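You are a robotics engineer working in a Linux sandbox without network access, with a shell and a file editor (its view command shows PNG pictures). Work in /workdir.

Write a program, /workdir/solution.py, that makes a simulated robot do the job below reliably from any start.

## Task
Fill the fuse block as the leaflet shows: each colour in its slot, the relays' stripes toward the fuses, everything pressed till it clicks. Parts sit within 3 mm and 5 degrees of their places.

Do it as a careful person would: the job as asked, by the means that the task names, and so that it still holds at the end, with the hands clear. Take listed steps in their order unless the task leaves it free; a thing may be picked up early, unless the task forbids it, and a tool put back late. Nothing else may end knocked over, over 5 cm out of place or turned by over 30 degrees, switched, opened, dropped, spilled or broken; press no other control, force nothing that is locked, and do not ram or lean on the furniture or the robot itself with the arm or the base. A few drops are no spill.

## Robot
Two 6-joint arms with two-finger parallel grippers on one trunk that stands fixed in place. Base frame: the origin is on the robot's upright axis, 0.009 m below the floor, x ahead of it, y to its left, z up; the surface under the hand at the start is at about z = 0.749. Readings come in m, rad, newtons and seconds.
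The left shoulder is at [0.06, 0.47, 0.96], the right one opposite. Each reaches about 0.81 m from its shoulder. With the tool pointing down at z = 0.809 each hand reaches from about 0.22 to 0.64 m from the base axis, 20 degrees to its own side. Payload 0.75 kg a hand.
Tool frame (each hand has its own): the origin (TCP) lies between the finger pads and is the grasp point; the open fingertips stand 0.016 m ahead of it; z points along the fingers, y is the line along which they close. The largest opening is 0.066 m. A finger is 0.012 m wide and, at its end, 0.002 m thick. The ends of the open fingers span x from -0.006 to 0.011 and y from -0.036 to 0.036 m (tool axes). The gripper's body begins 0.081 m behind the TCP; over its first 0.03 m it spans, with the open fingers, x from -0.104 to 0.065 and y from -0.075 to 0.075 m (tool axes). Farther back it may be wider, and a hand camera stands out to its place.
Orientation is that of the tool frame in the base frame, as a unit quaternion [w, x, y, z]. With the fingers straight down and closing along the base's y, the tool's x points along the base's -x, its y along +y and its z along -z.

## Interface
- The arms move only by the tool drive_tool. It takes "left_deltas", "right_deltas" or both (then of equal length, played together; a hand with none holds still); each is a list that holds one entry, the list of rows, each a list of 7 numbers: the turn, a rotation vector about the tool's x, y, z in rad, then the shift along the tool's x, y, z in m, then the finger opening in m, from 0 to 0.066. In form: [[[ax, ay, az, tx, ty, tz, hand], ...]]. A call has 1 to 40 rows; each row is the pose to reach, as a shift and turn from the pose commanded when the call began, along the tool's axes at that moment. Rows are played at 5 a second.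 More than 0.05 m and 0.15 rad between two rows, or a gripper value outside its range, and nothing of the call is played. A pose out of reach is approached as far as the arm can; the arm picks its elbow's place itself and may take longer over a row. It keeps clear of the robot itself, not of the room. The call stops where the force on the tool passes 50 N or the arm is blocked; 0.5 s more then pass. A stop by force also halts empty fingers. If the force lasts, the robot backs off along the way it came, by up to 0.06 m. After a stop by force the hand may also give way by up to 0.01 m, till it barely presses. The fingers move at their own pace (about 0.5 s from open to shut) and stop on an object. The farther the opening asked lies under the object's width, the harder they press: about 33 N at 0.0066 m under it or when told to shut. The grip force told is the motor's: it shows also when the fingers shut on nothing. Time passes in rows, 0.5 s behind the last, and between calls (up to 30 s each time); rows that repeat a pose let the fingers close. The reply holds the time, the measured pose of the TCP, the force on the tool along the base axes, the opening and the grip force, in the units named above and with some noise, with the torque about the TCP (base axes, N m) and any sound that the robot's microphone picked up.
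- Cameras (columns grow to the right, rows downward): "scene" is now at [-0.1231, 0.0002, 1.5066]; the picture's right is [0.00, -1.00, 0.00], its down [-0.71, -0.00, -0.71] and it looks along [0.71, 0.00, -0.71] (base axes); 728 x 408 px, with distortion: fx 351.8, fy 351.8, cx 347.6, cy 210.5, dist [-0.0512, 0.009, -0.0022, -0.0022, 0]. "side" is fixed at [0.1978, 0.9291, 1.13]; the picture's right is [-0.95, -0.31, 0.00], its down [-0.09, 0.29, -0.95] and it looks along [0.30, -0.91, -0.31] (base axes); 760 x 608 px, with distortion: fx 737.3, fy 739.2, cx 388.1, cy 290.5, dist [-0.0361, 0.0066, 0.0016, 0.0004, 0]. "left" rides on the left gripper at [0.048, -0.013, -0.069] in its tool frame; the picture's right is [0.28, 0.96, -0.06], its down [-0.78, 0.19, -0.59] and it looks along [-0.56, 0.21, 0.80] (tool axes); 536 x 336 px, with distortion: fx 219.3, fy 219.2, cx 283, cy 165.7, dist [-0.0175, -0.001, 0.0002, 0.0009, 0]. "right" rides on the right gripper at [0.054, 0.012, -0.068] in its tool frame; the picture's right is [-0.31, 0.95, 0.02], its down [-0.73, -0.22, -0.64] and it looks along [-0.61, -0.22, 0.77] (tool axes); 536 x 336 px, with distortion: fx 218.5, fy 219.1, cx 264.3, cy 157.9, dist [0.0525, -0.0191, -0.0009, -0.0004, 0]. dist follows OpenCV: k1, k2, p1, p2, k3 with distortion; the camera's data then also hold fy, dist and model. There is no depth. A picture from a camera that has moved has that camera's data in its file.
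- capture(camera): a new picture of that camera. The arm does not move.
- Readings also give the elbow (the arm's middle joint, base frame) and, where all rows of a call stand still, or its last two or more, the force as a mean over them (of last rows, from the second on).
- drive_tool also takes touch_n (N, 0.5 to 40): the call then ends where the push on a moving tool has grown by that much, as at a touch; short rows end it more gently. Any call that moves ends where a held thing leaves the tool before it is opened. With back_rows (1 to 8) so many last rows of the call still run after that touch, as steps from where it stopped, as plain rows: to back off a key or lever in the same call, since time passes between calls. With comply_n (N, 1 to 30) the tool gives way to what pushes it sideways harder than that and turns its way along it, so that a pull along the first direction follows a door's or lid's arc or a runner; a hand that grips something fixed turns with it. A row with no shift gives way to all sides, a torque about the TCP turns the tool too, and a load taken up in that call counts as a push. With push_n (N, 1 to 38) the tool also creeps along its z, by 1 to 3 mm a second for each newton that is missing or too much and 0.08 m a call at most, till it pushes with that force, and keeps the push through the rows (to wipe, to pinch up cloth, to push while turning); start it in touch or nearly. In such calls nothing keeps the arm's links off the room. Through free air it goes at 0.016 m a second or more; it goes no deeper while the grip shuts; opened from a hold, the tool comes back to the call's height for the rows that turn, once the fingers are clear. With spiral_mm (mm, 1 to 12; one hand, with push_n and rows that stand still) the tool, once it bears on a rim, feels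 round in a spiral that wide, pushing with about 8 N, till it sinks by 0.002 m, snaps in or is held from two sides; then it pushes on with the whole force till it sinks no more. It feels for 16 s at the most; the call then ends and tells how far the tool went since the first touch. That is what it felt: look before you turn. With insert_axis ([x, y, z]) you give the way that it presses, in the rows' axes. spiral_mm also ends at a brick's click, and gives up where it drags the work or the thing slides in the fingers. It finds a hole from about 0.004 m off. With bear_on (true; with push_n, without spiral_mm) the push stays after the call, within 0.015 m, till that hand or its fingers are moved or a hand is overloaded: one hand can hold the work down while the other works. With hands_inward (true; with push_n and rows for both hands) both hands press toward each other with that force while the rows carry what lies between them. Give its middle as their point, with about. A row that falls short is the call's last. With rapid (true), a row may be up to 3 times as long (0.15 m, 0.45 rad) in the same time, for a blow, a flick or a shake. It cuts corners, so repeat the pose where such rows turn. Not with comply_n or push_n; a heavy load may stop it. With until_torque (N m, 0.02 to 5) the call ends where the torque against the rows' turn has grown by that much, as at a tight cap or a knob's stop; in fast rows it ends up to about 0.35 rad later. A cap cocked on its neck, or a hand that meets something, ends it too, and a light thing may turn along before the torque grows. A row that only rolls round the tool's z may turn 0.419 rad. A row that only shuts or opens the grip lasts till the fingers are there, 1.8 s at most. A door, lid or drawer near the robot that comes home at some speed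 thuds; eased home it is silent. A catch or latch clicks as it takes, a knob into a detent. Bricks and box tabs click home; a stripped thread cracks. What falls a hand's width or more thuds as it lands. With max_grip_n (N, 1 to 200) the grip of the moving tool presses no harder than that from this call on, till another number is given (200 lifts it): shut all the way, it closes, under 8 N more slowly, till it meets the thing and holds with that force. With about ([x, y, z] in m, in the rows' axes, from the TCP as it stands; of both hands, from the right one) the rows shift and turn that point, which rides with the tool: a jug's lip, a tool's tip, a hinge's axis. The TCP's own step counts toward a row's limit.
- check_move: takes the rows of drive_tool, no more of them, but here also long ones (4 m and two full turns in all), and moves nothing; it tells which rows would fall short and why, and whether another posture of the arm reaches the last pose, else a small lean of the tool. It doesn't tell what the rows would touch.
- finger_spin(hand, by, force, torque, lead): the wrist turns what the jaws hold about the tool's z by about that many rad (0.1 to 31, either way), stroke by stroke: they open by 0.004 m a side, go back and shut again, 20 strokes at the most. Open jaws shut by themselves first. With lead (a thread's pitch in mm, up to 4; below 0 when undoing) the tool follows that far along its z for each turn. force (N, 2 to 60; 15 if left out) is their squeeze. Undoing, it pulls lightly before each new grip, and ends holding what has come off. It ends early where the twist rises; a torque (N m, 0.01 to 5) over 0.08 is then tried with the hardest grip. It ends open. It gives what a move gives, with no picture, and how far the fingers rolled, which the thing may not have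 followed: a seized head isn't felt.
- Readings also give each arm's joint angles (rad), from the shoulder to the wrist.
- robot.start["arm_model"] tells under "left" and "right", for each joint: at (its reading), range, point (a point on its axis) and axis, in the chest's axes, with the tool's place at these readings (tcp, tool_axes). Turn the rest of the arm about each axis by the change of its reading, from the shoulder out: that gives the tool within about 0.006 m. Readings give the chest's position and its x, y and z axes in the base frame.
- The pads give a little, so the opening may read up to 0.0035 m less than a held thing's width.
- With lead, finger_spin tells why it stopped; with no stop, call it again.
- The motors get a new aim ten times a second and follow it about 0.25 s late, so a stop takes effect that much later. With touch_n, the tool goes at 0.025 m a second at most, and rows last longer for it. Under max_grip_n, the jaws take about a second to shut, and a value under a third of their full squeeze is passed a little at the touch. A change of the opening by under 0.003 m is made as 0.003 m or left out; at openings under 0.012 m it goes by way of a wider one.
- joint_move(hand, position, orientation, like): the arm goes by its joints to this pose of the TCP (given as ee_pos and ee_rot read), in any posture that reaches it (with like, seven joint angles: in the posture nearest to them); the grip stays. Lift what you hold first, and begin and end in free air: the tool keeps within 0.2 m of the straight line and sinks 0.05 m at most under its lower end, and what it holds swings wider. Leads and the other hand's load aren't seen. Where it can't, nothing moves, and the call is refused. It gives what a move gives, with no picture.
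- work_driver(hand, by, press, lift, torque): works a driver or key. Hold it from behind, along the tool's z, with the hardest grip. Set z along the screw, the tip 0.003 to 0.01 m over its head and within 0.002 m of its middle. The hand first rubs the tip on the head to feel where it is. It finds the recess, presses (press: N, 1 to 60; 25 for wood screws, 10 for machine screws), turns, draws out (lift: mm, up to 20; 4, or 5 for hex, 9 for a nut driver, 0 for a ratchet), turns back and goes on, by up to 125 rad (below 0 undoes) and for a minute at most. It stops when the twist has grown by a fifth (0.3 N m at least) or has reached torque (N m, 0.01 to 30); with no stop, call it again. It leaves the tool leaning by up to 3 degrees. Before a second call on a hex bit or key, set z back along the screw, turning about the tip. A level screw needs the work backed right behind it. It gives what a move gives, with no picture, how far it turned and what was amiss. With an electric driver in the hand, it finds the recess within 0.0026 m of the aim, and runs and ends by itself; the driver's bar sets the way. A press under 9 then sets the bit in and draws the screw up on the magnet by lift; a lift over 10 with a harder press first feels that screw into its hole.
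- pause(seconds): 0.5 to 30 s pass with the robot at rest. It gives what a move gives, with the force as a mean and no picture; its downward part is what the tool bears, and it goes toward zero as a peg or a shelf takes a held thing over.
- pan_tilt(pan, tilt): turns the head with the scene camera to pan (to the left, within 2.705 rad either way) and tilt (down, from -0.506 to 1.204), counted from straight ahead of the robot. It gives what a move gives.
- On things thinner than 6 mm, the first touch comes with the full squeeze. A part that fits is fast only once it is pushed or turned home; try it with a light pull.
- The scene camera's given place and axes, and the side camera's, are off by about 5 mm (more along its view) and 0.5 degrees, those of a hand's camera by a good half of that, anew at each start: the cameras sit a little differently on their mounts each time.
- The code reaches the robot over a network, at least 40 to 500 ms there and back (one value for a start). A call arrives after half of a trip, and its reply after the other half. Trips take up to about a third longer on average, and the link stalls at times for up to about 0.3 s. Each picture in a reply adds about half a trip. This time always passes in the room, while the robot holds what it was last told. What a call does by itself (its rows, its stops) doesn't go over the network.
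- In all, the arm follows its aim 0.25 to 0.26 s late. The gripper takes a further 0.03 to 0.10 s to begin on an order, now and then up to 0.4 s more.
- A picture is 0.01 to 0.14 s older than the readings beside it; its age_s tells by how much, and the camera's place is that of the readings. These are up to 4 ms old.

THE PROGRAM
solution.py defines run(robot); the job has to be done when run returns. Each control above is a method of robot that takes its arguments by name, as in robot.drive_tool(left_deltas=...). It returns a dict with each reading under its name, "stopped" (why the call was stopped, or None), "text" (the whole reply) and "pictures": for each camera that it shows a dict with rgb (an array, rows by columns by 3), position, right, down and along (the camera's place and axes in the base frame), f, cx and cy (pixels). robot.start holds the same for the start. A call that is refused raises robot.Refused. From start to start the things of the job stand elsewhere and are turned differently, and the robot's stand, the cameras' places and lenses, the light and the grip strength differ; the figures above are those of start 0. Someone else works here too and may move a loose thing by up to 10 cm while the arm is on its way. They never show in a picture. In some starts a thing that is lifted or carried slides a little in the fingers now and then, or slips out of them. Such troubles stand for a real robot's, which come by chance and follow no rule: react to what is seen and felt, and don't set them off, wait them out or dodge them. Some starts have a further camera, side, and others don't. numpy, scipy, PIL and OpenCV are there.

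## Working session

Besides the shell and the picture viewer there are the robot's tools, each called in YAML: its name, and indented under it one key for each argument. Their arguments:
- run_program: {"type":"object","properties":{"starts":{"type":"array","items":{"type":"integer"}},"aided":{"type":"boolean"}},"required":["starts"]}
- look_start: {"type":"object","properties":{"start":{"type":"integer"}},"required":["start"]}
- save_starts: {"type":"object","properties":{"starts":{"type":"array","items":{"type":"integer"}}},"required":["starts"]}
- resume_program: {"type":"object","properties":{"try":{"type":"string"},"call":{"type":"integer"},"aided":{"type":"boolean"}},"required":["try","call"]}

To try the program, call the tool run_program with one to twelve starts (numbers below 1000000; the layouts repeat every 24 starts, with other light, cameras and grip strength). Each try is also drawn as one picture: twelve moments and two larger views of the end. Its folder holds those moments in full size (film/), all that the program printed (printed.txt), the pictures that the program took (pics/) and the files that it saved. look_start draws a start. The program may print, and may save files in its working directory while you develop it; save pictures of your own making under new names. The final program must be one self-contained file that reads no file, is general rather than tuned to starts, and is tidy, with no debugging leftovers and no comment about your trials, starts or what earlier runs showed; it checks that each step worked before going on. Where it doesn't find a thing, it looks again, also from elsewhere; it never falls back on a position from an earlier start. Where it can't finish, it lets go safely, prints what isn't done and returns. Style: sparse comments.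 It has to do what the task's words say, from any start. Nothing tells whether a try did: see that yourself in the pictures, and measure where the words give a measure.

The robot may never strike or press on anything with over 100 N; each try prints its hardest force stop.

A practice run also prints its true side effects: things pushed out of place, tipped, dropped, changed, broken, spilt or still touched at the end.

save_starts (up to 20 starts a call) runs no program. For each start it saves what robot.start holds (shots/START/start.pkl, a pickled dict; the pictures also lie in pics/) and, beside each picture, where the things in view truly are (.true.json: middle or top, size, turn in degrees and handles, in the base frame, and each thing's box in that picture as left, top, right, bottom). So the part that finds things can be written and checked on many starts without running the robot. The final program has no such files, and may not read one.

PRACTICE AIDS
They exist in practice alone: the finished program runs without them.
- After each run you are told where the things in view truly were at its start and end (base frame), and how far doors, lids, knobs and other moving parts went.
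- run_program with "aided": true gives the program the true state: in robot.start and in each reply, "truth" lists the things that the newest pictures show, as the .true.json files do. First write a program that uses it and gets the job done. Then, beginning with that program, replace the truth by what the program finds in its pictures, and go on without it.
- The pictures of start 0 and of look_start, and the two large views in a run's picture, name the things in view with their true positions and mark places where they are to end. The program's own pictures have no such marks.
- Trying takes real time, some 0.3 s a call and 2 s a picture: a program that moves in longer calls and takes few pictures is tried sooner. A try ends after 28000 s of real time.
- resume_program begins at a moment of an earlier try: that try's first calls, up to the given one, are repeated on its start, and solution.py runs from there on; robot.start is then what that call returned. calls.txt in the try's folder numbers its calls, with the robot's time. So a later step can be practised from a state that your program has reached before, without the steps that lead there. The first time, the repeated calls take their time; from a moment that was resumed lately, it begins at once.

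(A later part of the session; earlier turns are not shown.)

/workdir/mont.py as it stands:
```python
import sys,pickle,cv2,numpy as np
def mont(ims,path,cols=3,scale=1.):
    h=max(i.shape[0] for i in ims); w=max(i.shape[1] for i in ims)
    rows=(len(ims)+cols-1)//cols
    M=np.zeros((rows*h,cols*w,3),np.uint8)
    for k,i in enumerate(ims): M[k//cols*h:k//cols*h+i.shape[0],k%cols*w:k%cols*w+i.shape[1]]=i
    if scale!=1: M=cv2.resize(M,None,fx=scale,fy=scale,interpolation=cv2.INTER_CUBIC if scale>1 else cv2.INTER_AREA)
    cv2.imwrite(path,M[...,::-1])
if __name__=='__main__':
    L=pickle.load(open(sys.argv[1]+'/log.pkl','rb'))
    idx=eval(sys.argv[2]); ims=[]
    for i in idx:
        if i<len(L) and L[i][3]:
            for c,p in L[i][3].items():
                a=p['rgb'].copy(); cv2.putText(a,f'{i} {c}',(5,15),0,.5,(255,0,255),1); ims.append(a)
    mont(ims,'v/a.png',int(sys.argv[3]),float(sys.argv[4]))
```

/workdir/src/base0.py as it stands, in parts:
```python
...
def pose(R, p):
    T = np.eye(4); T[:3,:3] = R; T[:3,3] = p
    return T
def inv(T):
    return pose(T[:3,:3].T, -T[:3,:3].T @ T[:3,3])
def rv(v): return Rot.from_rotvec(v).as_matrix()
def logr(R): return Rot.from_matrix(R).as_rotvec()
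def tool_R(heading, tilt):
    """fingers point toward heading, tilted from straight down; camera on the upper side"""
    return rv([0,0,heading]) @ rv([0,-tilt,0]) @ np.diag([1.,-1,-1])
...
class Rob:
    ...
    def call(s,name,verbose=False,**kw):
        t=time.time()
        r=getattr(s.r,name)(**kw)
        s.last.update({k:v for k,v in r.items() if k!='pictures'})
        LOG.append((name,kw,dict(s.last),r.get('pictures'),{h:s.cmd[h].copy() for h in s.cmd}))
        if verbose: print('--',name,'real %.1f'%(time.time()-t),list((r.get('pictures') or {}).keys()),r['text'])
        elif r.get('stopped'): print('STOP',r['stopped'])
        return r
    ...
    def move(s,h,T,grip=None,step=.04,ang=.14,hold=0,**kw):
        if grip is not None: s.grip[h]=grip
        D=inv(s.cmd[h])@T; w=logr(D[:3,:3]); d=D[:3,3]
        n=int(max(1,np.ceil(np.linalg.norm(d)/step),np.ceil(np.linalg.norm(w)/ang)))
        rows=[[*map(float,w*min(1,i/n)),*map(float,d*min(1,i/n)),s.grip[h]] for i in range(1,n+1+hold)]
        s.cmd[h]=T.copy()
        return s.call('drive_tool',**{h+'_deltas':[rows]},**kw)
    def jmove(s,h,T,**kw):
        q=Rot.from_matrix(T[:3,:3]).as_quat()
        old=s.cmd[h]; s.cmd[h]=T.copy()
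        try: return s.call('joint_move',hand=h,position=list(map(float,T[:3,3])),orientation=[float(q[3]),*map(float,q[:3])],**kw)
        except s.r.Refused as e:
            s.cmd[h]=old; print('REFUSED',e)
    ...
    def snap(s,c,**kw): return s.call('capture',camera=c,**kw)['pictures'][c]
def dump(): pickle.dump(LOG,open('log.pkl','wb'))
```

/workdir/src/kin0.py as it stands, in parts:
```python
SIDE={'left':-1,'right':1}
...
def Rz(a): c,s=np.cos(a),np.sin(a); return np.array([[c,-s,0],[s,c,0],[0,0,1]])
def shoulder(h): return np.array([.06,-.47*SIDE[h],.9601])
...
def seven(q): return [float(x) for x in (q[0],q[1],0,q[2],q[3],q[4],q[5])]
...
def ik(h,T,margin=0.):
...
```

View /workdir/v/a.png

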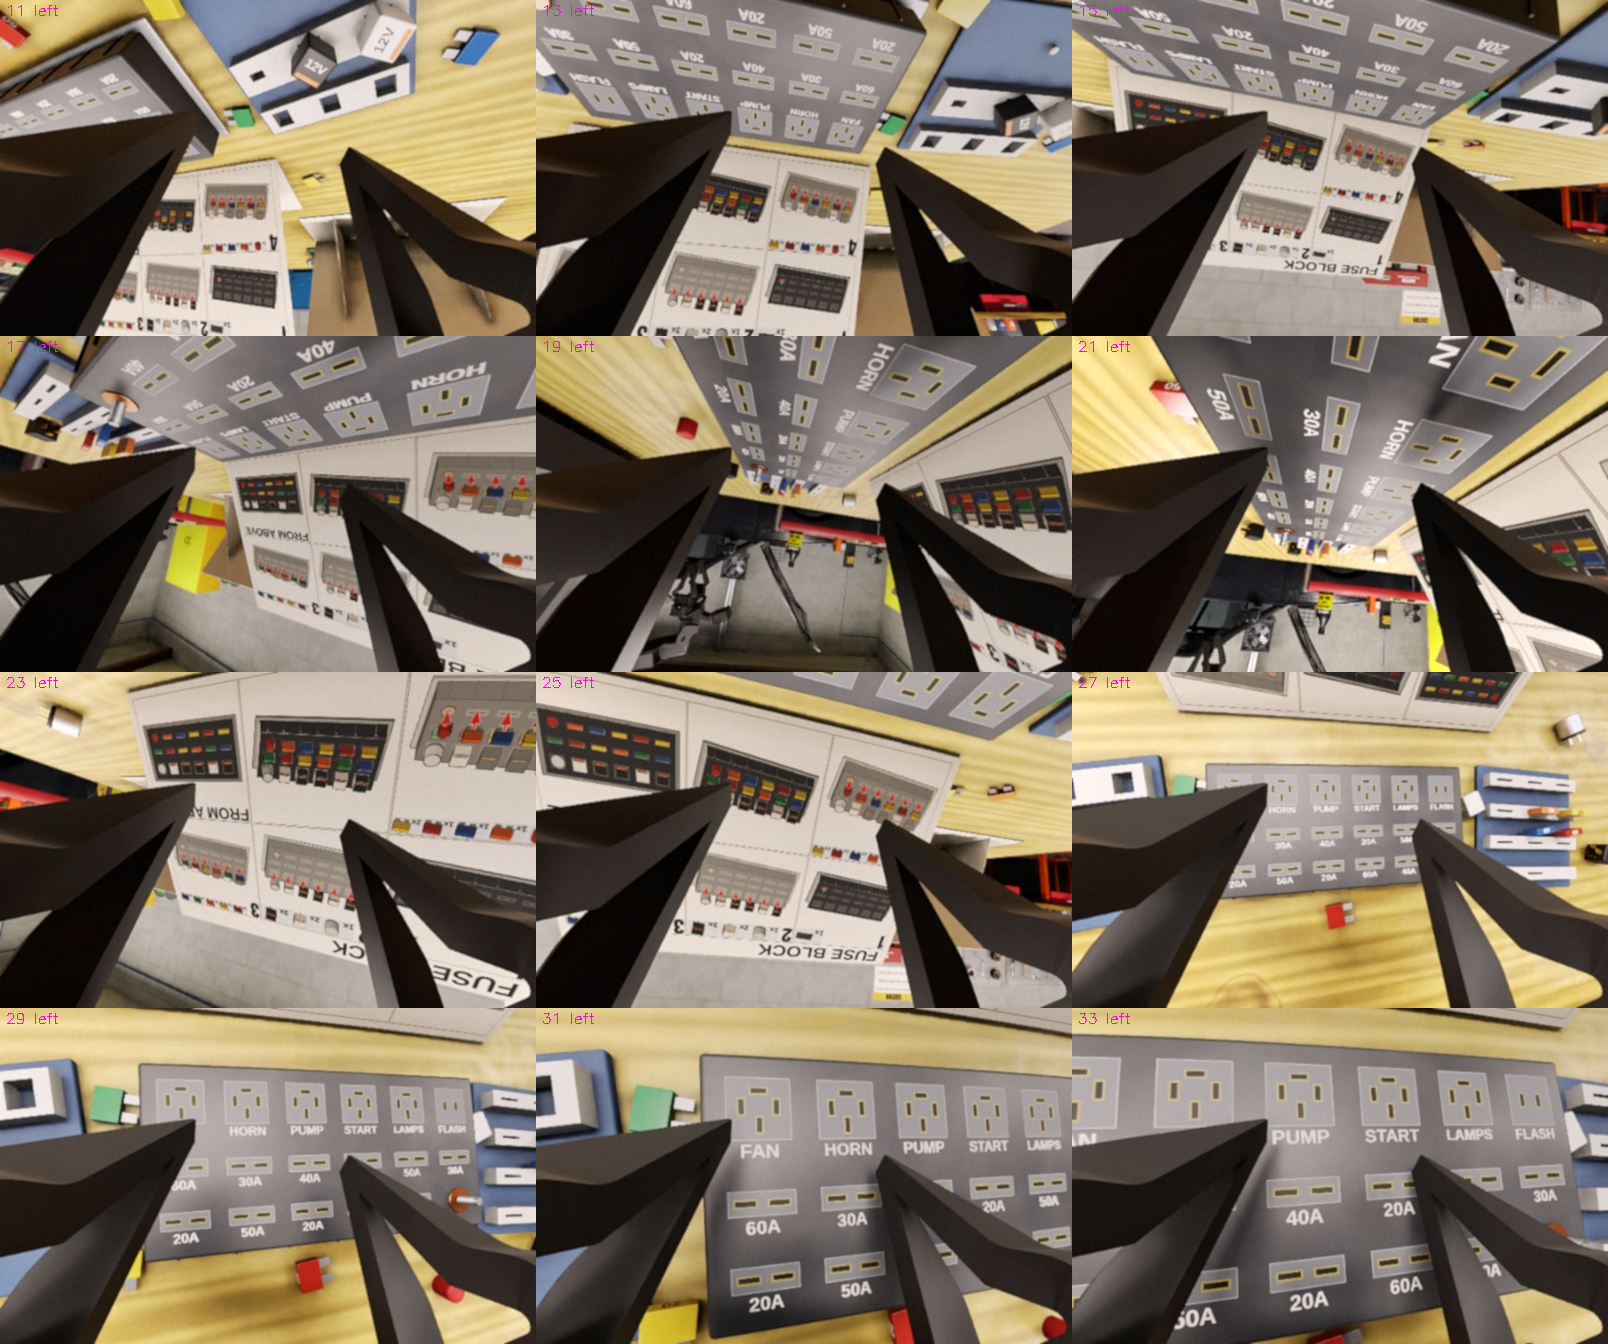

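```bash
cd /workdir; python3 mont.py runs/004_start0 '[43,47,51,74,76,80,84,86,90]+list(range(138,146))' 3 1; python3 - <<'E'
import cv2,numpy as np,pickle
from mont import mont
L=pickle.load(open('runs/004_start0/log.pkl','rb'))
print([ (i,list(l[3])) for i,l in enumerate(L) if l[3] and i>93])
mont([L[i][3][c]['rgb'] for i in [43,47,51,74,76,80,84,86,90,135,137,140] if L[i][3] for c in L[i][3] if c!='side'],'v/a.png')
E
```

```text
[(94, ['right']), (95, ['side']), (96, ['scene']), (103, ['right']), (110, ['right']), (117, ['right']), (124, ['right']), (131, ['right']), (138, ['right']), (140, ['right']), (141, ['side']), (143, ['right'])]
```

View /workdir/v/a.png

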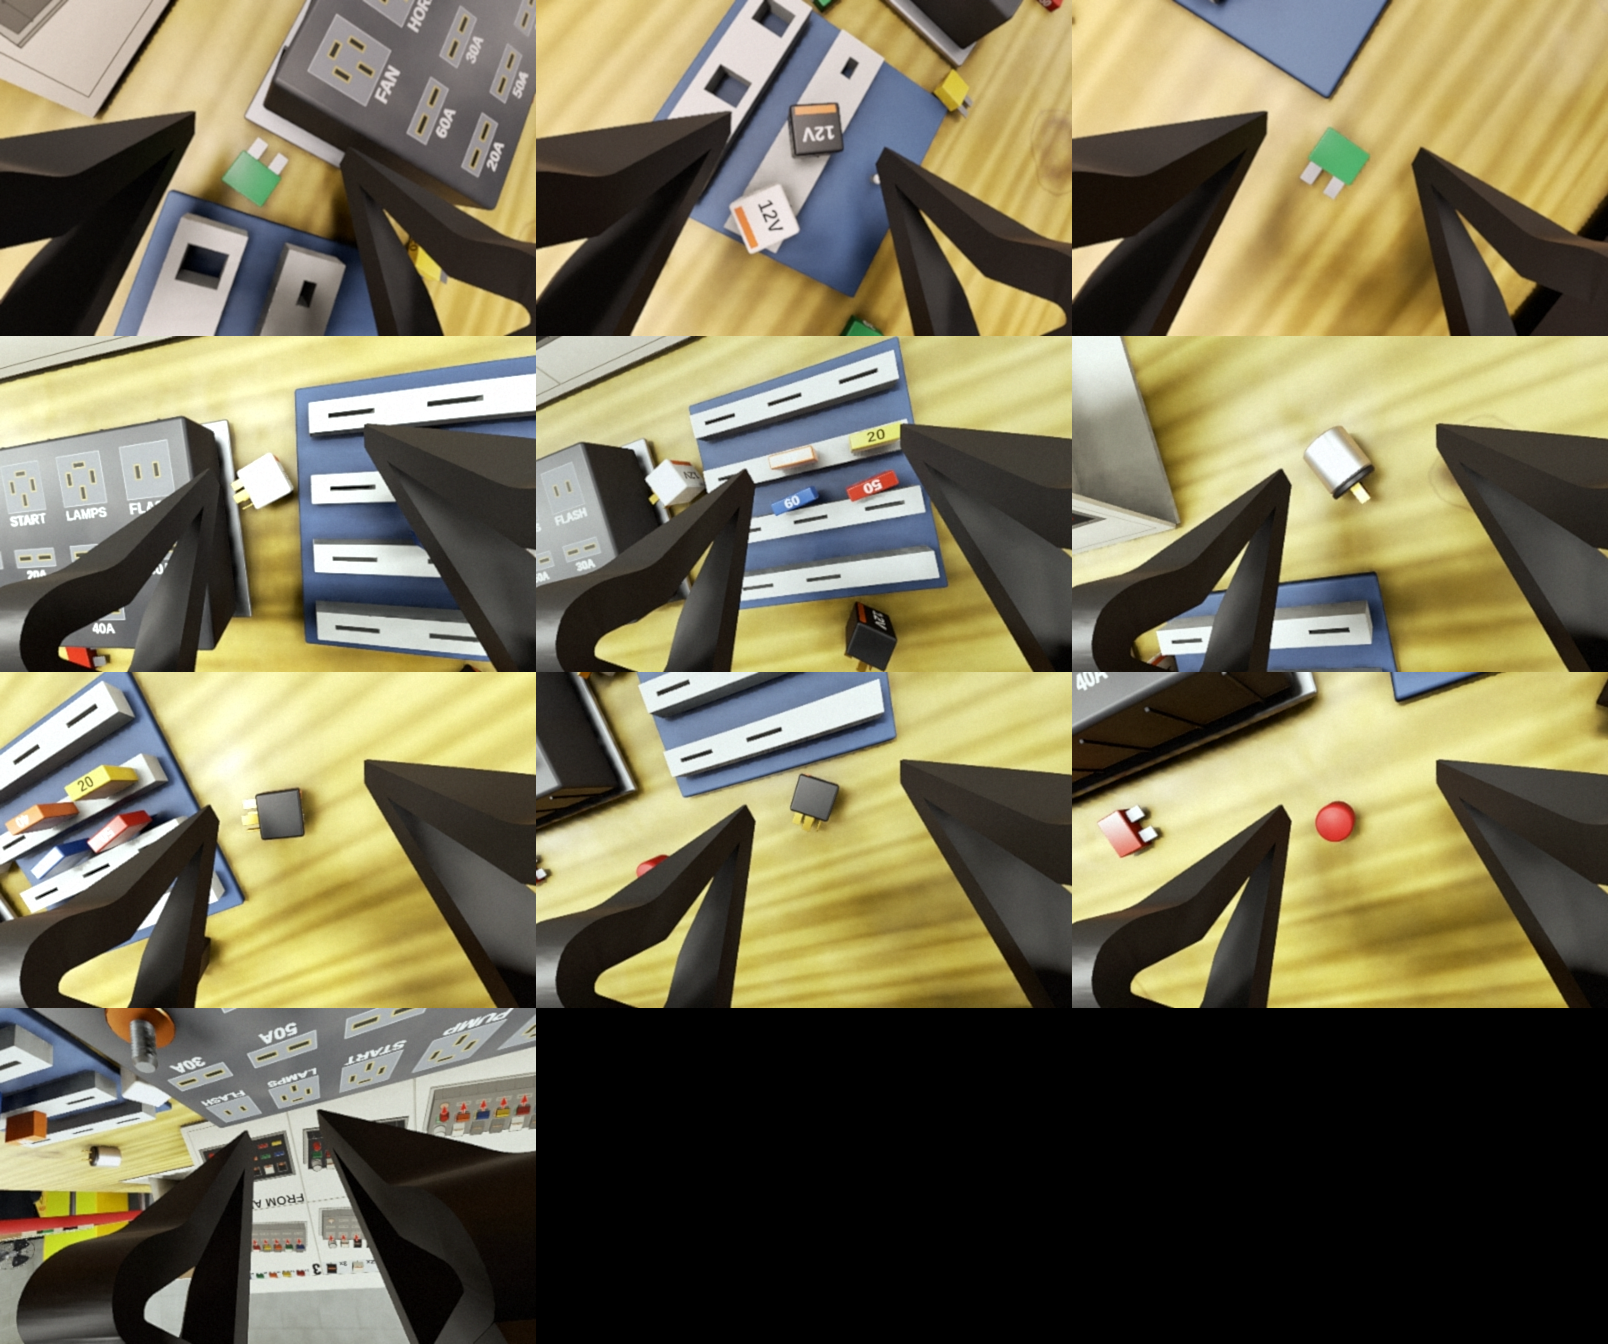

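```bash
cd /workdir; cat > src/cam0.py <<'E'
class View:
    def __init__(s,p):
        s.rgb=p['rgb']; s.K=np.array([p['f'],p['fy'],p['cx'],p['cy']]); s.d=np.array(p['dist'],float)
        U,_,V=np.linalg.svd(np.array([p['right'],p['down'],p['along']]).T)
        s.T=pose(U@V,p['position'])
    def px(s,P,T=None):
        T=s.T if T is None else T
        c=(np.asarray(P)-T[:3,3])@T[:3,:3]; z=np.maximum(c[...,2],1e-4); x=c[...,0]/z; y=c[...,1]/z
        k1,k2,p1,p2=s.d[:4]; r=np.minimum(x*x+y*y,3.5); g=1+k1*r+k2*r*r
        return np.stack([s.K[0]*(x*g+2*p1*x*y+p2*(r+2*x*x))+s.K[2],s.K[1]*(y*g+p1*(r+2*y*y)+2*p2*x*y)+s.K[3]],-1)
    def norm(s,uv):
        K=np.array([[s.K[0],0,s.K[2]],[0,s.K[1],s.K[3]],[0,0,1]])
        return cv2.undistortPointsIter(np.asarray(uv,float).reshape(-1,1,2),K,s.d,None,None,(3,30,1e-9)).reshape(-1,2)
    def ortho(s,F,x0,x1,y0,y1,res,T=None):
        X,Y=np.meshgrid(np.arange(x0,x1,res),np.arange(y1,y0,-res))
        P=np.stack([X,Y,0*X],-1)@F[:3,:3].T+F[:3,3]; u=s.px(P,T).astype(np.float32)
        return cv2.remap(s.rgb,u[...,0],u[...,1],cv2.INTER_CUBIC)
E
cat > lib0.py <<'E'
for f in ('base0','kin0','cam0'): exec(open(f'/workdir/src/{f}.py').read())
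import json,glob
from mont import mont
np.set_printoptions(precision=4,suppress=True,linewidth=170)
S=[0,24,1,25,2,3,4,5,6,7,8,9,34,11,12,13,14,15,16,17,18,19,20,21,22,23]
def truth(s):
    T={}
    for f in glob.glob(f'/workdir/shots/{s}/pics/*.true.json'):
        for t in json.load(open(f))['things']: T[tuple(t['centre'])]=t
    return list(T.values())
def start(s): return pickle.load(open(f'/workdir/shots/{s}/start.pkl','rb'))
E
cat > t2.py <<'E'
from lib0 import *
acc=[];acc2=[]
for s in S:
    b=[t for t in truth(s) if t['name']=='fuse block'][0]; d=start(s)
    F=pose(Rz(np.radians(b['yaw'])),[*b['centre'][:2],b['foot_top_z'][0]+.049])
    acc.append(View(d['pictures']['side']).ortho(F,-.17,.17,-.1,.1,.0005))
    acc2.append(View(d['pictures']['scene']).ortho(F,-.17,.17,-.1,.1,.0005))
ims=[np.median(acc,0).astype(np.uint8),np.median(acc2,0).astype(np.uint8),acc[0],acc[4]]
for a in ims:
    for x in (-.14,0,.14): cv2.line(a,(int((x+.17)/.0005),0),(int((x+.17)/.0005),400),(255,0,0))
    for y in (-.07,0,.07): cv2.line(a,(0,int((.1-y)/.0005)),(680,int((.1-y)/.0005)),(255,0,0))
L=pickle.load(open('runs/004_start0/log.pkl','rb'))
ims+= [cv2.resize(L[i][3]['right']['rgb'],(680,426),interpolation=cv2.INTER_CUBIC)[:400] for i in (70,72)]
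mont(ims,'v/a.png',2)
print(L[70][2]['truth'][0] if 'truth' in L[70][2] else None)
E
python3 t2.py
```

```text
{'name': 'fuse block', 'centre': [0.497, 0.038, 0.783], 'size': [0.3, 0.15, 0.068], 'yaw': -88.0, 'tilt': 0, 'foot_top_z': [0.749, 0.817]}
```

View /workdir/v/a.png

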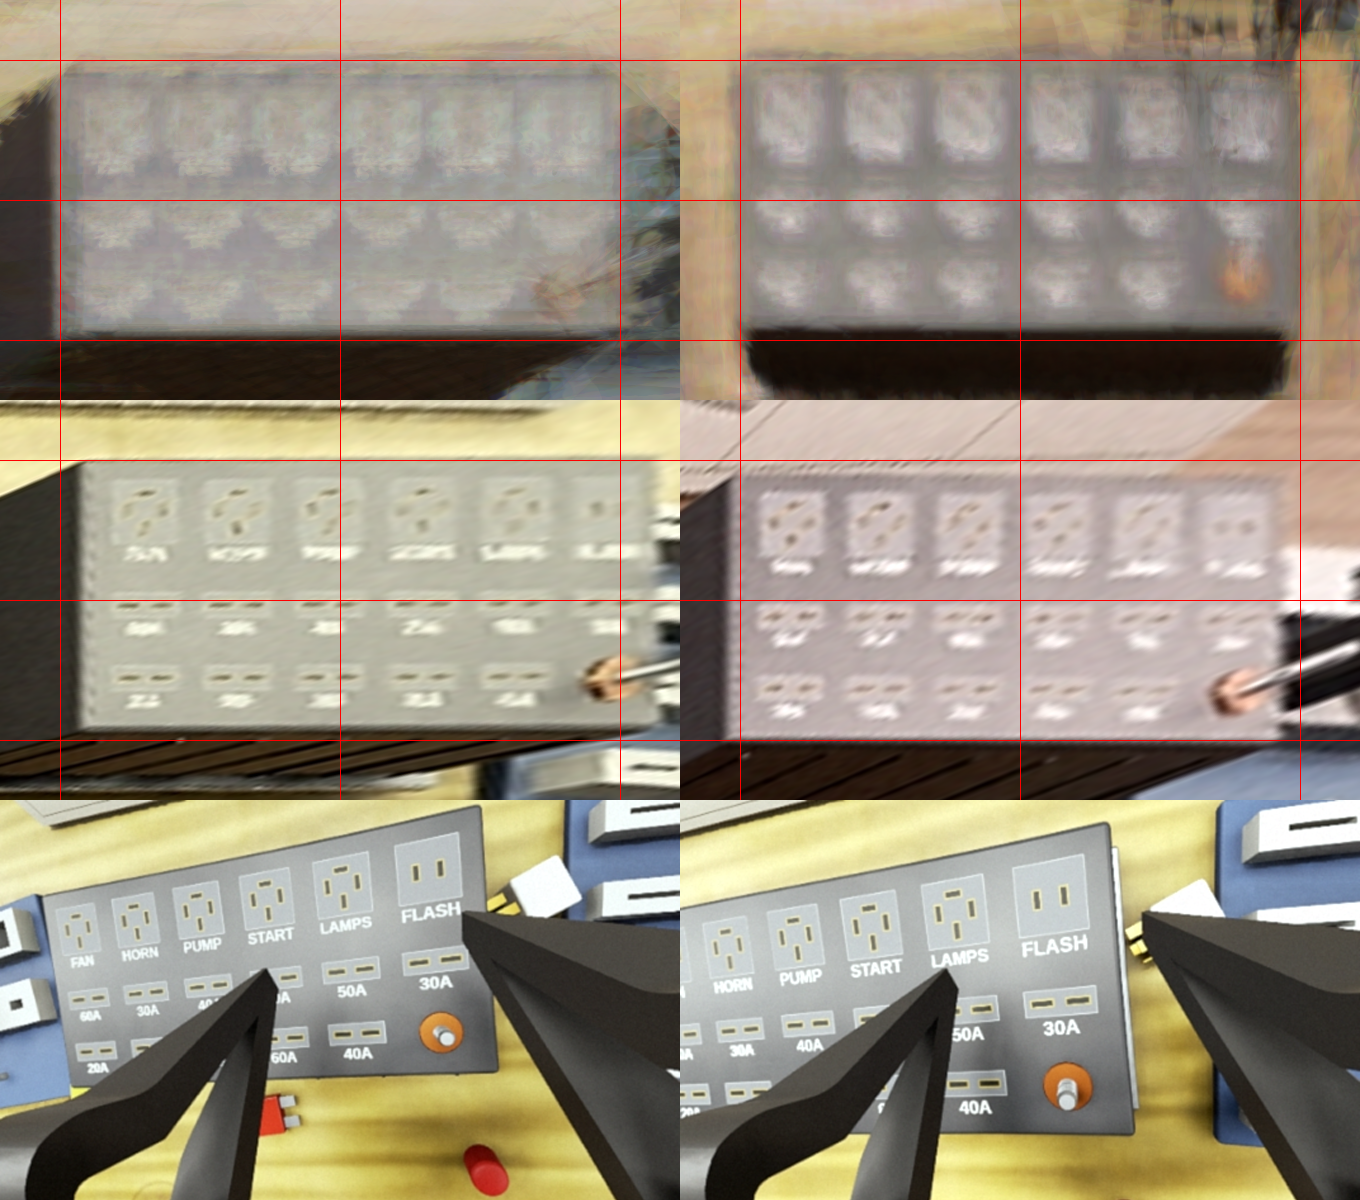

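```bash
cd /workdir; cat > t3.py <<'E'
from lib0 import *
L=pickle.load(open('runs/004_start0/log.pkl','rb'))
X=(np.arange(6)-2.5)*.045
def pnp(v,P,uv):
    ok,r,t=cv2.solvePnP(np.array(P,float),v.norm(uv),np.eye(3),None,flags=cv2.SOLVEPNP_IPPE)
    r,t=cv2.solvePnPRefineLM(np.array(P,float),v.norm(uv),np.eye(3),None,r,t)
    T=inv(pose(rv(r.ravel()),t.ravel())); print(np.abs(v.px(P,T)-uv).max()); return T
v=View(L[31][3]['left'])
T=pnp(v,[(X[0],.04,0),(X[1],.04,0),(X[2],.04,0),(X[3],.04,0),(X[0],-.005,0),(X[1],-.005,0),(X[0],-.04,0),(X[1],-.04,0)],[(221,101),(310,101),(385,102),(450,103),(226,195),(314,190),(229,270),(318,260)])
a=v.ortho(np.eye(4),-.15,.15,-.075,.075,.0002,T)
F=pose(Rz(np.radians(-88)),[.497,.038,.798]); E=inv(v.T)@F@T; print(E[:3,3],np.degrees(logr(E[:3,:3])))
v=View(L[72][3]['right'])
uv=(np.array([(1052,896),(956,914),(872,929),(795,940),(1060,1002),(808,1024),(741,1031),(750,1093)])-[680,800])*536/680
T=pnp(v,[(X[5],.04,0),(X[4],.04,0),(X[3],.04,0),(X[2],.04,0),(X[5],-.005,0),(X[2],-.005,0),(X[1],-.005,0),(X[1],-.04,0)],uv)
b=v.ortho(np.eye(4),-.15,.15,-.075,.075,.0002,T)
E=inv(v.T)@F@T; print(E[:3,3],np.degrees(logr(E[:3,:3])))
mont([a,b],'v/a.png',1)
E
python3 t3.py
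```

```text
2.5163324906064304
[-0.0009 -0.0034  0.0046] [-0.5219 -0.366   1.8477]
1.236873051518046
[ 0.0112 -0.0048  0.008 ] [-1.6559 -0.4669  0.9249]
```

View /workdir/v/a.png

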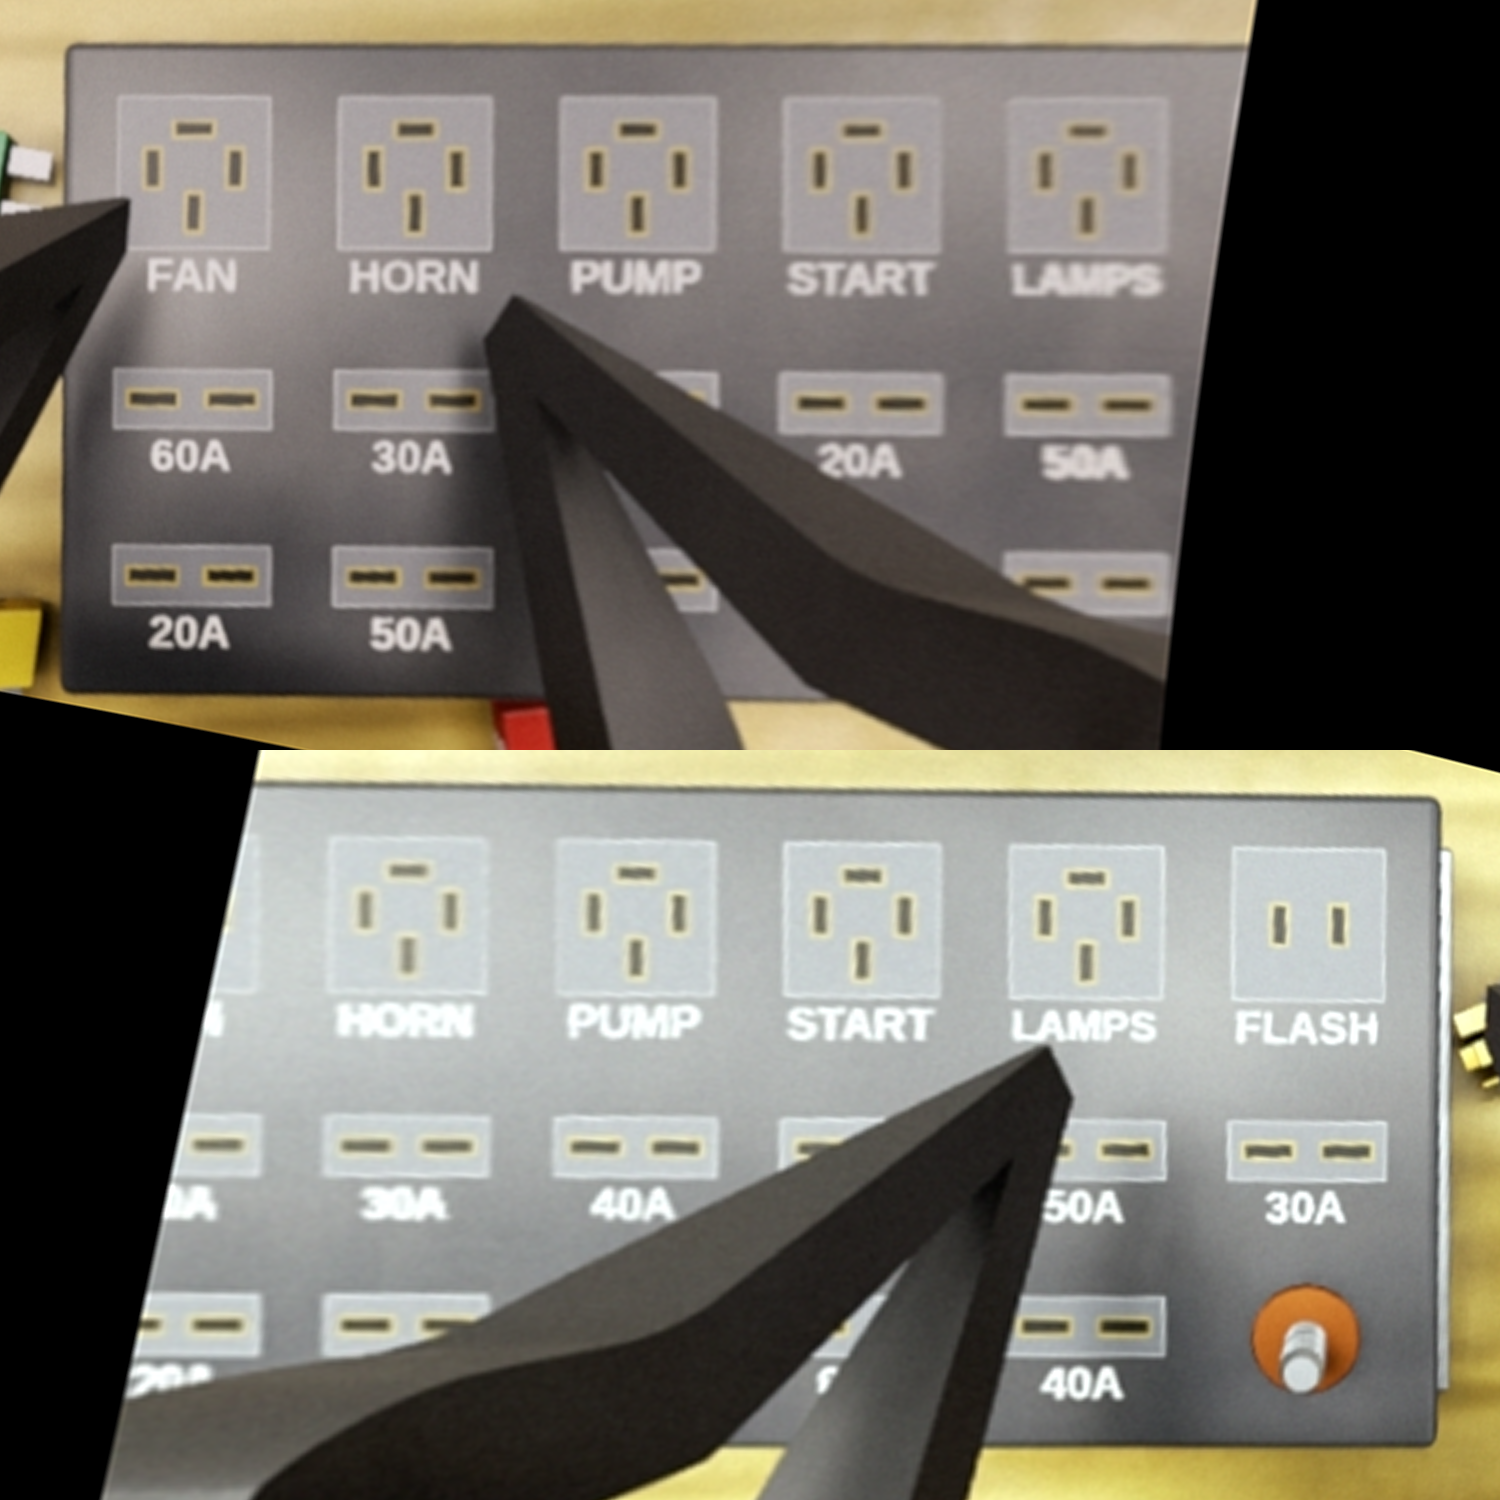

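```bash
cd /workdir; cat > src/e3.py <<'E'
def up(hd,tl): return tool_R(np.radians(hd),np.radians(tl))
def dn(hd,tl): return up(hd,tl)@Rz(np.pi)
def run(robot):
    R=Rob(robot); d=np.radians; t0=time.time(); print(time.ctime())
    def go(h,Rm,p,snap=True):
        T=pose(Rm,p); s=ik(h,T,.03)
        if not s: print('no ik',h,p); return False
        R.jmove(h,T,like=seven(s[0]))
        if snap: R.snap(h)
        return True
    try:
        go('left',dn(0,0),[.25,.55,1.05],0); go('right',dn(0,0),[.25,-.55,1.05],0)
        for pan,tilt in [(0,.9),(.3,.95),(-.3,.95)]:
            R.call('pan_tilt',pan=pan,tilt=tilt); R.snap('scene')
        tr=robot.start['truth']; b=np.array(tr[0]['centre']); z=tr[0]['foot_top_z'][0]; b[2]=z+.05
        for h,s in SIDE.items():
            for f,hd,tl,p in [(dn,0,20,[-.08,-.12,.12]),(dn,0,45,[-.04,-.12,.09]),(dn,45,45,[-.02,-.05,.08]),(dn,90,30,[0,-.1,.08]),(dn,25,50,[.04,-.08,.13]),(up,15,40,[-.02,-.08,.15]),(up,15,40,[-.02,-.08,.08]),(up,80,38,[0,-.05,.1]),(up,110,20,[0,-.1,.1])]:
                go(h,f(hd*s,tl),b+np.array(p)*[1,s,1])
            for t in tr[1:]:
                c=np.array(t['centre'])
                if c[1]*s>0: continue
                v=c-shoulder(h); az=np.degrees(np.arctan2(v[1],v[0]))
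                go(h,up(az+s*15,40),[c[0],c[1],z+.11])
            R.move(h,R.cmd[h],grip=0.03);R.snap(h)
            R.move(h,R.cmd[h],grip=0.0);R.snap(h)
            go(h,dn(0,0),[.25,-.55*s,1.05],0)
    finally: dump(); print(time.ctime())
E
cat src/base0.py src/kin0.py src/e3.py > solution.py
```

```text
(no output)
```

run_program:
  starts: [1,34,14,19]
  aided: true

```text
start 1: the program ran to its end; ended at 99 s after 84 calls; force stops 0; side effects: none; picture: runs/005_start1/film.png
truly, at the start (base frame, m): fuse block middle [0.467, 0.027, 0.767], turned -108.0 degrees; cube relay middle [0.511, -0.395, 0.747], turned -164.0 degrees; cube relay middle [0.511, -0.243, 0.761], turned -80.0 degrees; cube relay middle [0.51, -0.188, 0.761], turned -92.0 degrees; cube relay middle [0.564, -0.387, 0.747], turned 154.0 degrees; cube relay middle [0.625, -0.215, 0.751], turned 28.0 degrees; flasher can middle [0.389, -0.256, 0.748], turned -34.0 degrees; blade fuse middle [0.585, 0.481, 0.737], turned -50.0 degrees; blade fuse middle [0.407, 0.294, 0.737], turned 160.0 degrees; blade fuse middle [0.676, 0.413, 0.737], turned -153.0 degrees; blade fuse middle [0.482, 0.403, 0.737], turned -20.0 degrees; blade fuse middle [0.59, 0.417, 0.737], turned 100.0 degrees; blade fuse middle [0.73, 0.351, 0.737], turned -156.0 degrees; blade fuse middle [0.533, 0.336, 0.76], turned -157.0 degrees; blade fuse middle [0.556, 0.293, 0.76], turned -91.0 degrees; blade fuse middle [0.512, 0.461, 0.737], turned 58.0 degrees
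truly, at the end (base frame, m): fuse block middle [0.44, 0.04, 0.767], turned -108.0 degrees; cube relay middle [0.511, -0.395, 0.747], turned -164.0 degrees; cube relay middle [0.511, -0.243, 0.761], turned -80.0 degrees; cube relay middle [0.51, -0.188, 0.761], turned -92.0 degrees; cube relay middle [0.564, -0.387, 0.747], turned 154.0 degrees; cube relay middle [0.625, -0.215, 0.751], turned 28.0 degrees; flasher can middle [0.389, -0.256, 0.748], turned -34.0 degrees; blade fuse middle [0.585, 0.481, 0.737], turned -50.0 degrees; blade fuse middle [0.407, 0.294, 0.737], turned 160.0 degrees; blade fuse middle [0.676, 0.413, 0.737], turned -153.0 degrees; blade fuse middle [0.482, 0.403, 0.737], turned -20.0 degrees; blade fuse middle [0.59, 0.417, 0.737], turned 100.0 degrees; blade fuse middle [0.73, 0.351, 0.737], turned -156.0 degrees; blade fuse middle [0.533, 0.336, 0.76], turned -157.0 degrees; blade fuse middle [0.556, 0.293, 0.76], turned -91.0 degrees; blade fuse middle [0.512, 0.461, 0.737], turned 58.0 degrees
Mon Jan  4 18:46:26 2027
Mon Jan  4 18:47:50 2027

start 34: the program ran to its end; ended at 94 s after 82 calls; force stops 0; side effects: none; picture: runs/005_start34/film.png
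truly, at the start (base frame, m): fuse block middle [0.513, -0.107, 0.771], turned -79.0 degrees; cube relay middle [0.589, -0.469, 0.756], turned -64.0 degrees; cube relay middle [0.533, -0.379, 0.765], turned -119.0 degrees; cube relay middle [0.521, -0.326, 0.765], turned -35.0 degrees; cube relay middle [0.699, -0.426, 0.751], turned -88.0 degrees; cube relay middle [0.673, -0.49, 0.751], turned -38.0 degrees; flasher can middle [0.362, -0.4, 0.752], turned 31.0 degrees; blade fuse middle [0.425, 0.256, 0.744], turned 153.0 degrees; blade fuse middle [0.508, 0.368, 0.741], turned -158.0 degrees; blade fuse middle [0.409, 0.069, 0.744], turned -66.0 degrees; blade fuse middle [0.411, 0.332, 0.741], turned -105.0 degrees; blade fuse middle [0.332, 0.008, 0.741], turned -46.0 degrees; blade fuse middle [0.403, 0.119, 0.744], turned -82.0 degrees; blade fuse middle [0.475, 0.161, 0.764], turned -85.0 degrees; blade fuse middle [0.519, 0.165, 0.764], turned -85.0 degrees; blade fuse middle [0.606, 0.042, 0.741], turned 72.0 degrees
truly, at the end (base frame, m): fuse block middle [0.513, -0.107, 0.771], turned -79.0 degrees; cube relay middle [0.589, -0.469, 0.756], turned -64.0 degrees; cube relay middle [0.533, -0.379, 0.765], turned -119.0 degrees; cube relay middle [0.521, -0.326, 0.765], turned -35.0 degrees; cube relay middle [0.699, -0.426, 0.751], turned -88.0 degrees; cube relay middle [0.673, -0.49, 0.751], turned -38.0 degrees; flasher can middle [0.362, -0.4, 0.752], turned 31.0 degrees; blade fuse middle [0.425, 0.256, 0.744], turned 153.0 degrees; blade fuse middle [0.508, 0.368, 0.741], turned -158.0 degrees; blade fuse middle [0.409, 0.069, 0.744], turned -66.0 degrees; blade fuse middle [0.411, 0.332, 0.741], turned -105.0 degrees; blade fuse middle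 [0.332, 0.008, 0.741], turned -46.0 degrees; blade fuse middle [0.403, 0.119, 0.744], turned -82.0 degrees; blade fuse middle [0.475, 0.161, 0.764], turned -85.0 degrees; blade fuse middle [0.519, 0.165, 0.764], turned -85.0 degrees; blade fuse middle [0.606, 0.042, 0.741], turned 72.0 degrees
Mon Jan  4 18:46:19 2027
no ik left [ 0.513 -0.007  0.887]
Mon Jan  4 18:47:37 2027

start 14: the program ran to its end; ended at 77 s after 78 calls; force stops 0; side effects: none; picture: runs/005_start14/film.png
truly, at the start (base frame, m): fuse block middle [0.578, -0.075, 0.766], turned -89.0 degrees; cube relay middle [0.679, -0.412, 0.746], turned 129.0 degrees; cube relay middle [0.541, -0.333, 0.76], turned 149.0 degrees; cube relay middle [0.537, -0.278, 0.76], turned -86.0 degrees; cube relay middle [0.671, -0.332, 0.746], turned 52.0 degrees; cube relay middle [0.475, -0.304, 0.754], turned -61.0 degrees; flasher can middle [0.404, -0.233, 0.747], turned -3.0 degrees; blade fuse middle [0.712, 0.216, 0.736], turned 180.0 degrees; blade fuse middle [0.687, 0.354, 0.736], turned 100.0 degrees; blade fuse middle [0.459, 0.39, 0.736], turned 86.0 degrees; blade fuse middle [0.731, 0.282, 0.736], turned -135.0 degrees; blade fuse middle [0.365, 0.016, 0.736], turned -55.0 degrees; blade fuse middle [0.486, 0.114, 0.739], turned 3.0 degrees; blade fuse middle [0.526, 0.214, 0.759], turned -84.0 degrees; blade fuse middle [0.57, 0.219, 0.759], turned -84.0 degrees; blade fuse middle [0.544, 0.411, 0.736], turned 162.0 degrees
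truly, at the end (base frame, m): fuse block middle [0.578, -0.075, 0.766], turned -89.0 degrees; cube relay middle [0.679, -0.412, 0.746], turned 129.0 degrees; cube relay middle [0.541, -0.333, 0.76], turned 149.0 degrees; cube relay middle [0.537, -0.278, 0.76], turned -86.0 degrees; cube relay middle [0.671, -0.332, 0.746], turned 52.0 degrees; cube relay middle [0.475, -0.304, 0.754], turned -61.0 degrees; flasher can middle [0.404, -0.233, 0.747], turned -3.0 degrees; blade fuse middle [0.712, 0.216, 0.736], turned 180.0 degrees; blade fuse middle [0.687, 0.354, 0.736], turned 100.0 degrees; blade fuse middle [0.459, 0.39, 0.736], turned 86.0 degrees; blade fuse middle [0.731, 0.282, 0.736], turned -135.0 degrees; blade fuse middle [0.365, 0.016, 0.736], turned -55.0 degrees; blade fuse middle [0.486, 0.114, 0.739], turned 3.0 degrees; blade fuse middle [0.526, 0.214, 0.759], turned -84.0 degrees; blade fuse middle [0.57, 0.219, 0.759], turned -84.0 degrees; blade fuse middle [0.544, 0.411, 0.736], turned 162.0 degrees
Mon Jan  4 18:46:18 2027
no ik left [0.578 0.025 0.862]
no ik left [ 0.578 -0.025  0.882]
no ik left [0.578 0.025 0.882]
Mon Jan  4 18:47:25 2027

start 19: the program ran to its end; ended at 90 s after 82 calls; force stops 0; side effects: none; picture: runs/005_start19/film.png
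truly, at the start (base frame, m): fuse block middle [0.501, 0.125, 0.765], turned -93.0 degrees; cube relay middle [0.465, -0.274, 0.745], turned -113.0 degrees; cube relay middle [0.52, 0.413, 0.76], turned 77.0 degrees; cube relay middle [0.508, 0.36, 0.76], turned -58.0 degrees; cube relay middle [0.582, 0.348, 0.753], turned 162.0 degrees; cube relay middle [0.368, -0.224, 0.745], turned 59.0 degrees; flasher can middle [0.615, -0.208, 0.746], turned 73.0 degrees; blade fuse middle [0.439, -0.141, 0.75], turned 89.0 degrees; blade fuse middle [0.548, 0.291, 0.736], turned -174.0 degrees; blade fuse middle [0.702, 0.365, 0.736], turned -171.0 degrees; blade fuse middle [0.598, 0.52, 0.736], turned 0.0 degrees; blade fuse middle [0.676, 0.452, 0.736], turned 31.0 degrees; blade fuse middle [0.321, 0.23, 0.736], turned -67.0 degrees; blade fuse middle [0.46, -0.129, 0.758], turned -91.0 degrees; blade fuse middle [0.505, -0.13, 0.758], turned 89.0 degrees; blade fuse middle [0.407, 0.561, 0.736], turned -52.0 degrees
truly, at the end (base frame, m): fuse block middle [0.501, 0.125, 0.765], turned -93.0 degrees; cube relay middle [0.465, -0.274, 0.745], turned -113.0 degrees; cube relay middle [0.52, 0.413, 0.76], turned 77.0 degrees; cube relay middle [0.508, 0.36, 0.76], turned -58.0 degrees; cube relay middle [0.582, 0.348, 0.753], turned 162.0 degrees; cube relay middle [0.368, -0.224, 0.745], turned 59.0 degrees; flasher can middle [0.615, -0.208, 0.746], turned 73.0 degrees; blade fuse middle [0.439, -0.141, 0.75], turned 89.0 degrees; blade fuse middle [0.548, 0.291, 0.736], turned -174.0 degrees; blade fuse middle [0.702, 0.365, 0.736], turned -171.0 degrees; blade fuse middle [0.598, 0.52, 0.736], turned 0.0 degrees; blade fuse middle [0.676, 0.452, 0.736],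 turned 31.0 degrees; blade fuse middle [0.321, 0.23, 0.736], turned -67.0 degrees; blade fuse middle [0.46, -0.129, 0.758], turned -91.0 degrees; blade fuse middle [0.505, -0.13, 0.758], turned 89.0 degrees; blade fuse middle [0.407, 0.561, 0.736], turned -52.0 degrees
Mon Jan  4 18:46:27 2027
no ik right [0.501 0.025 0.881]
Mon Jan  4 18:47:43 2027
```

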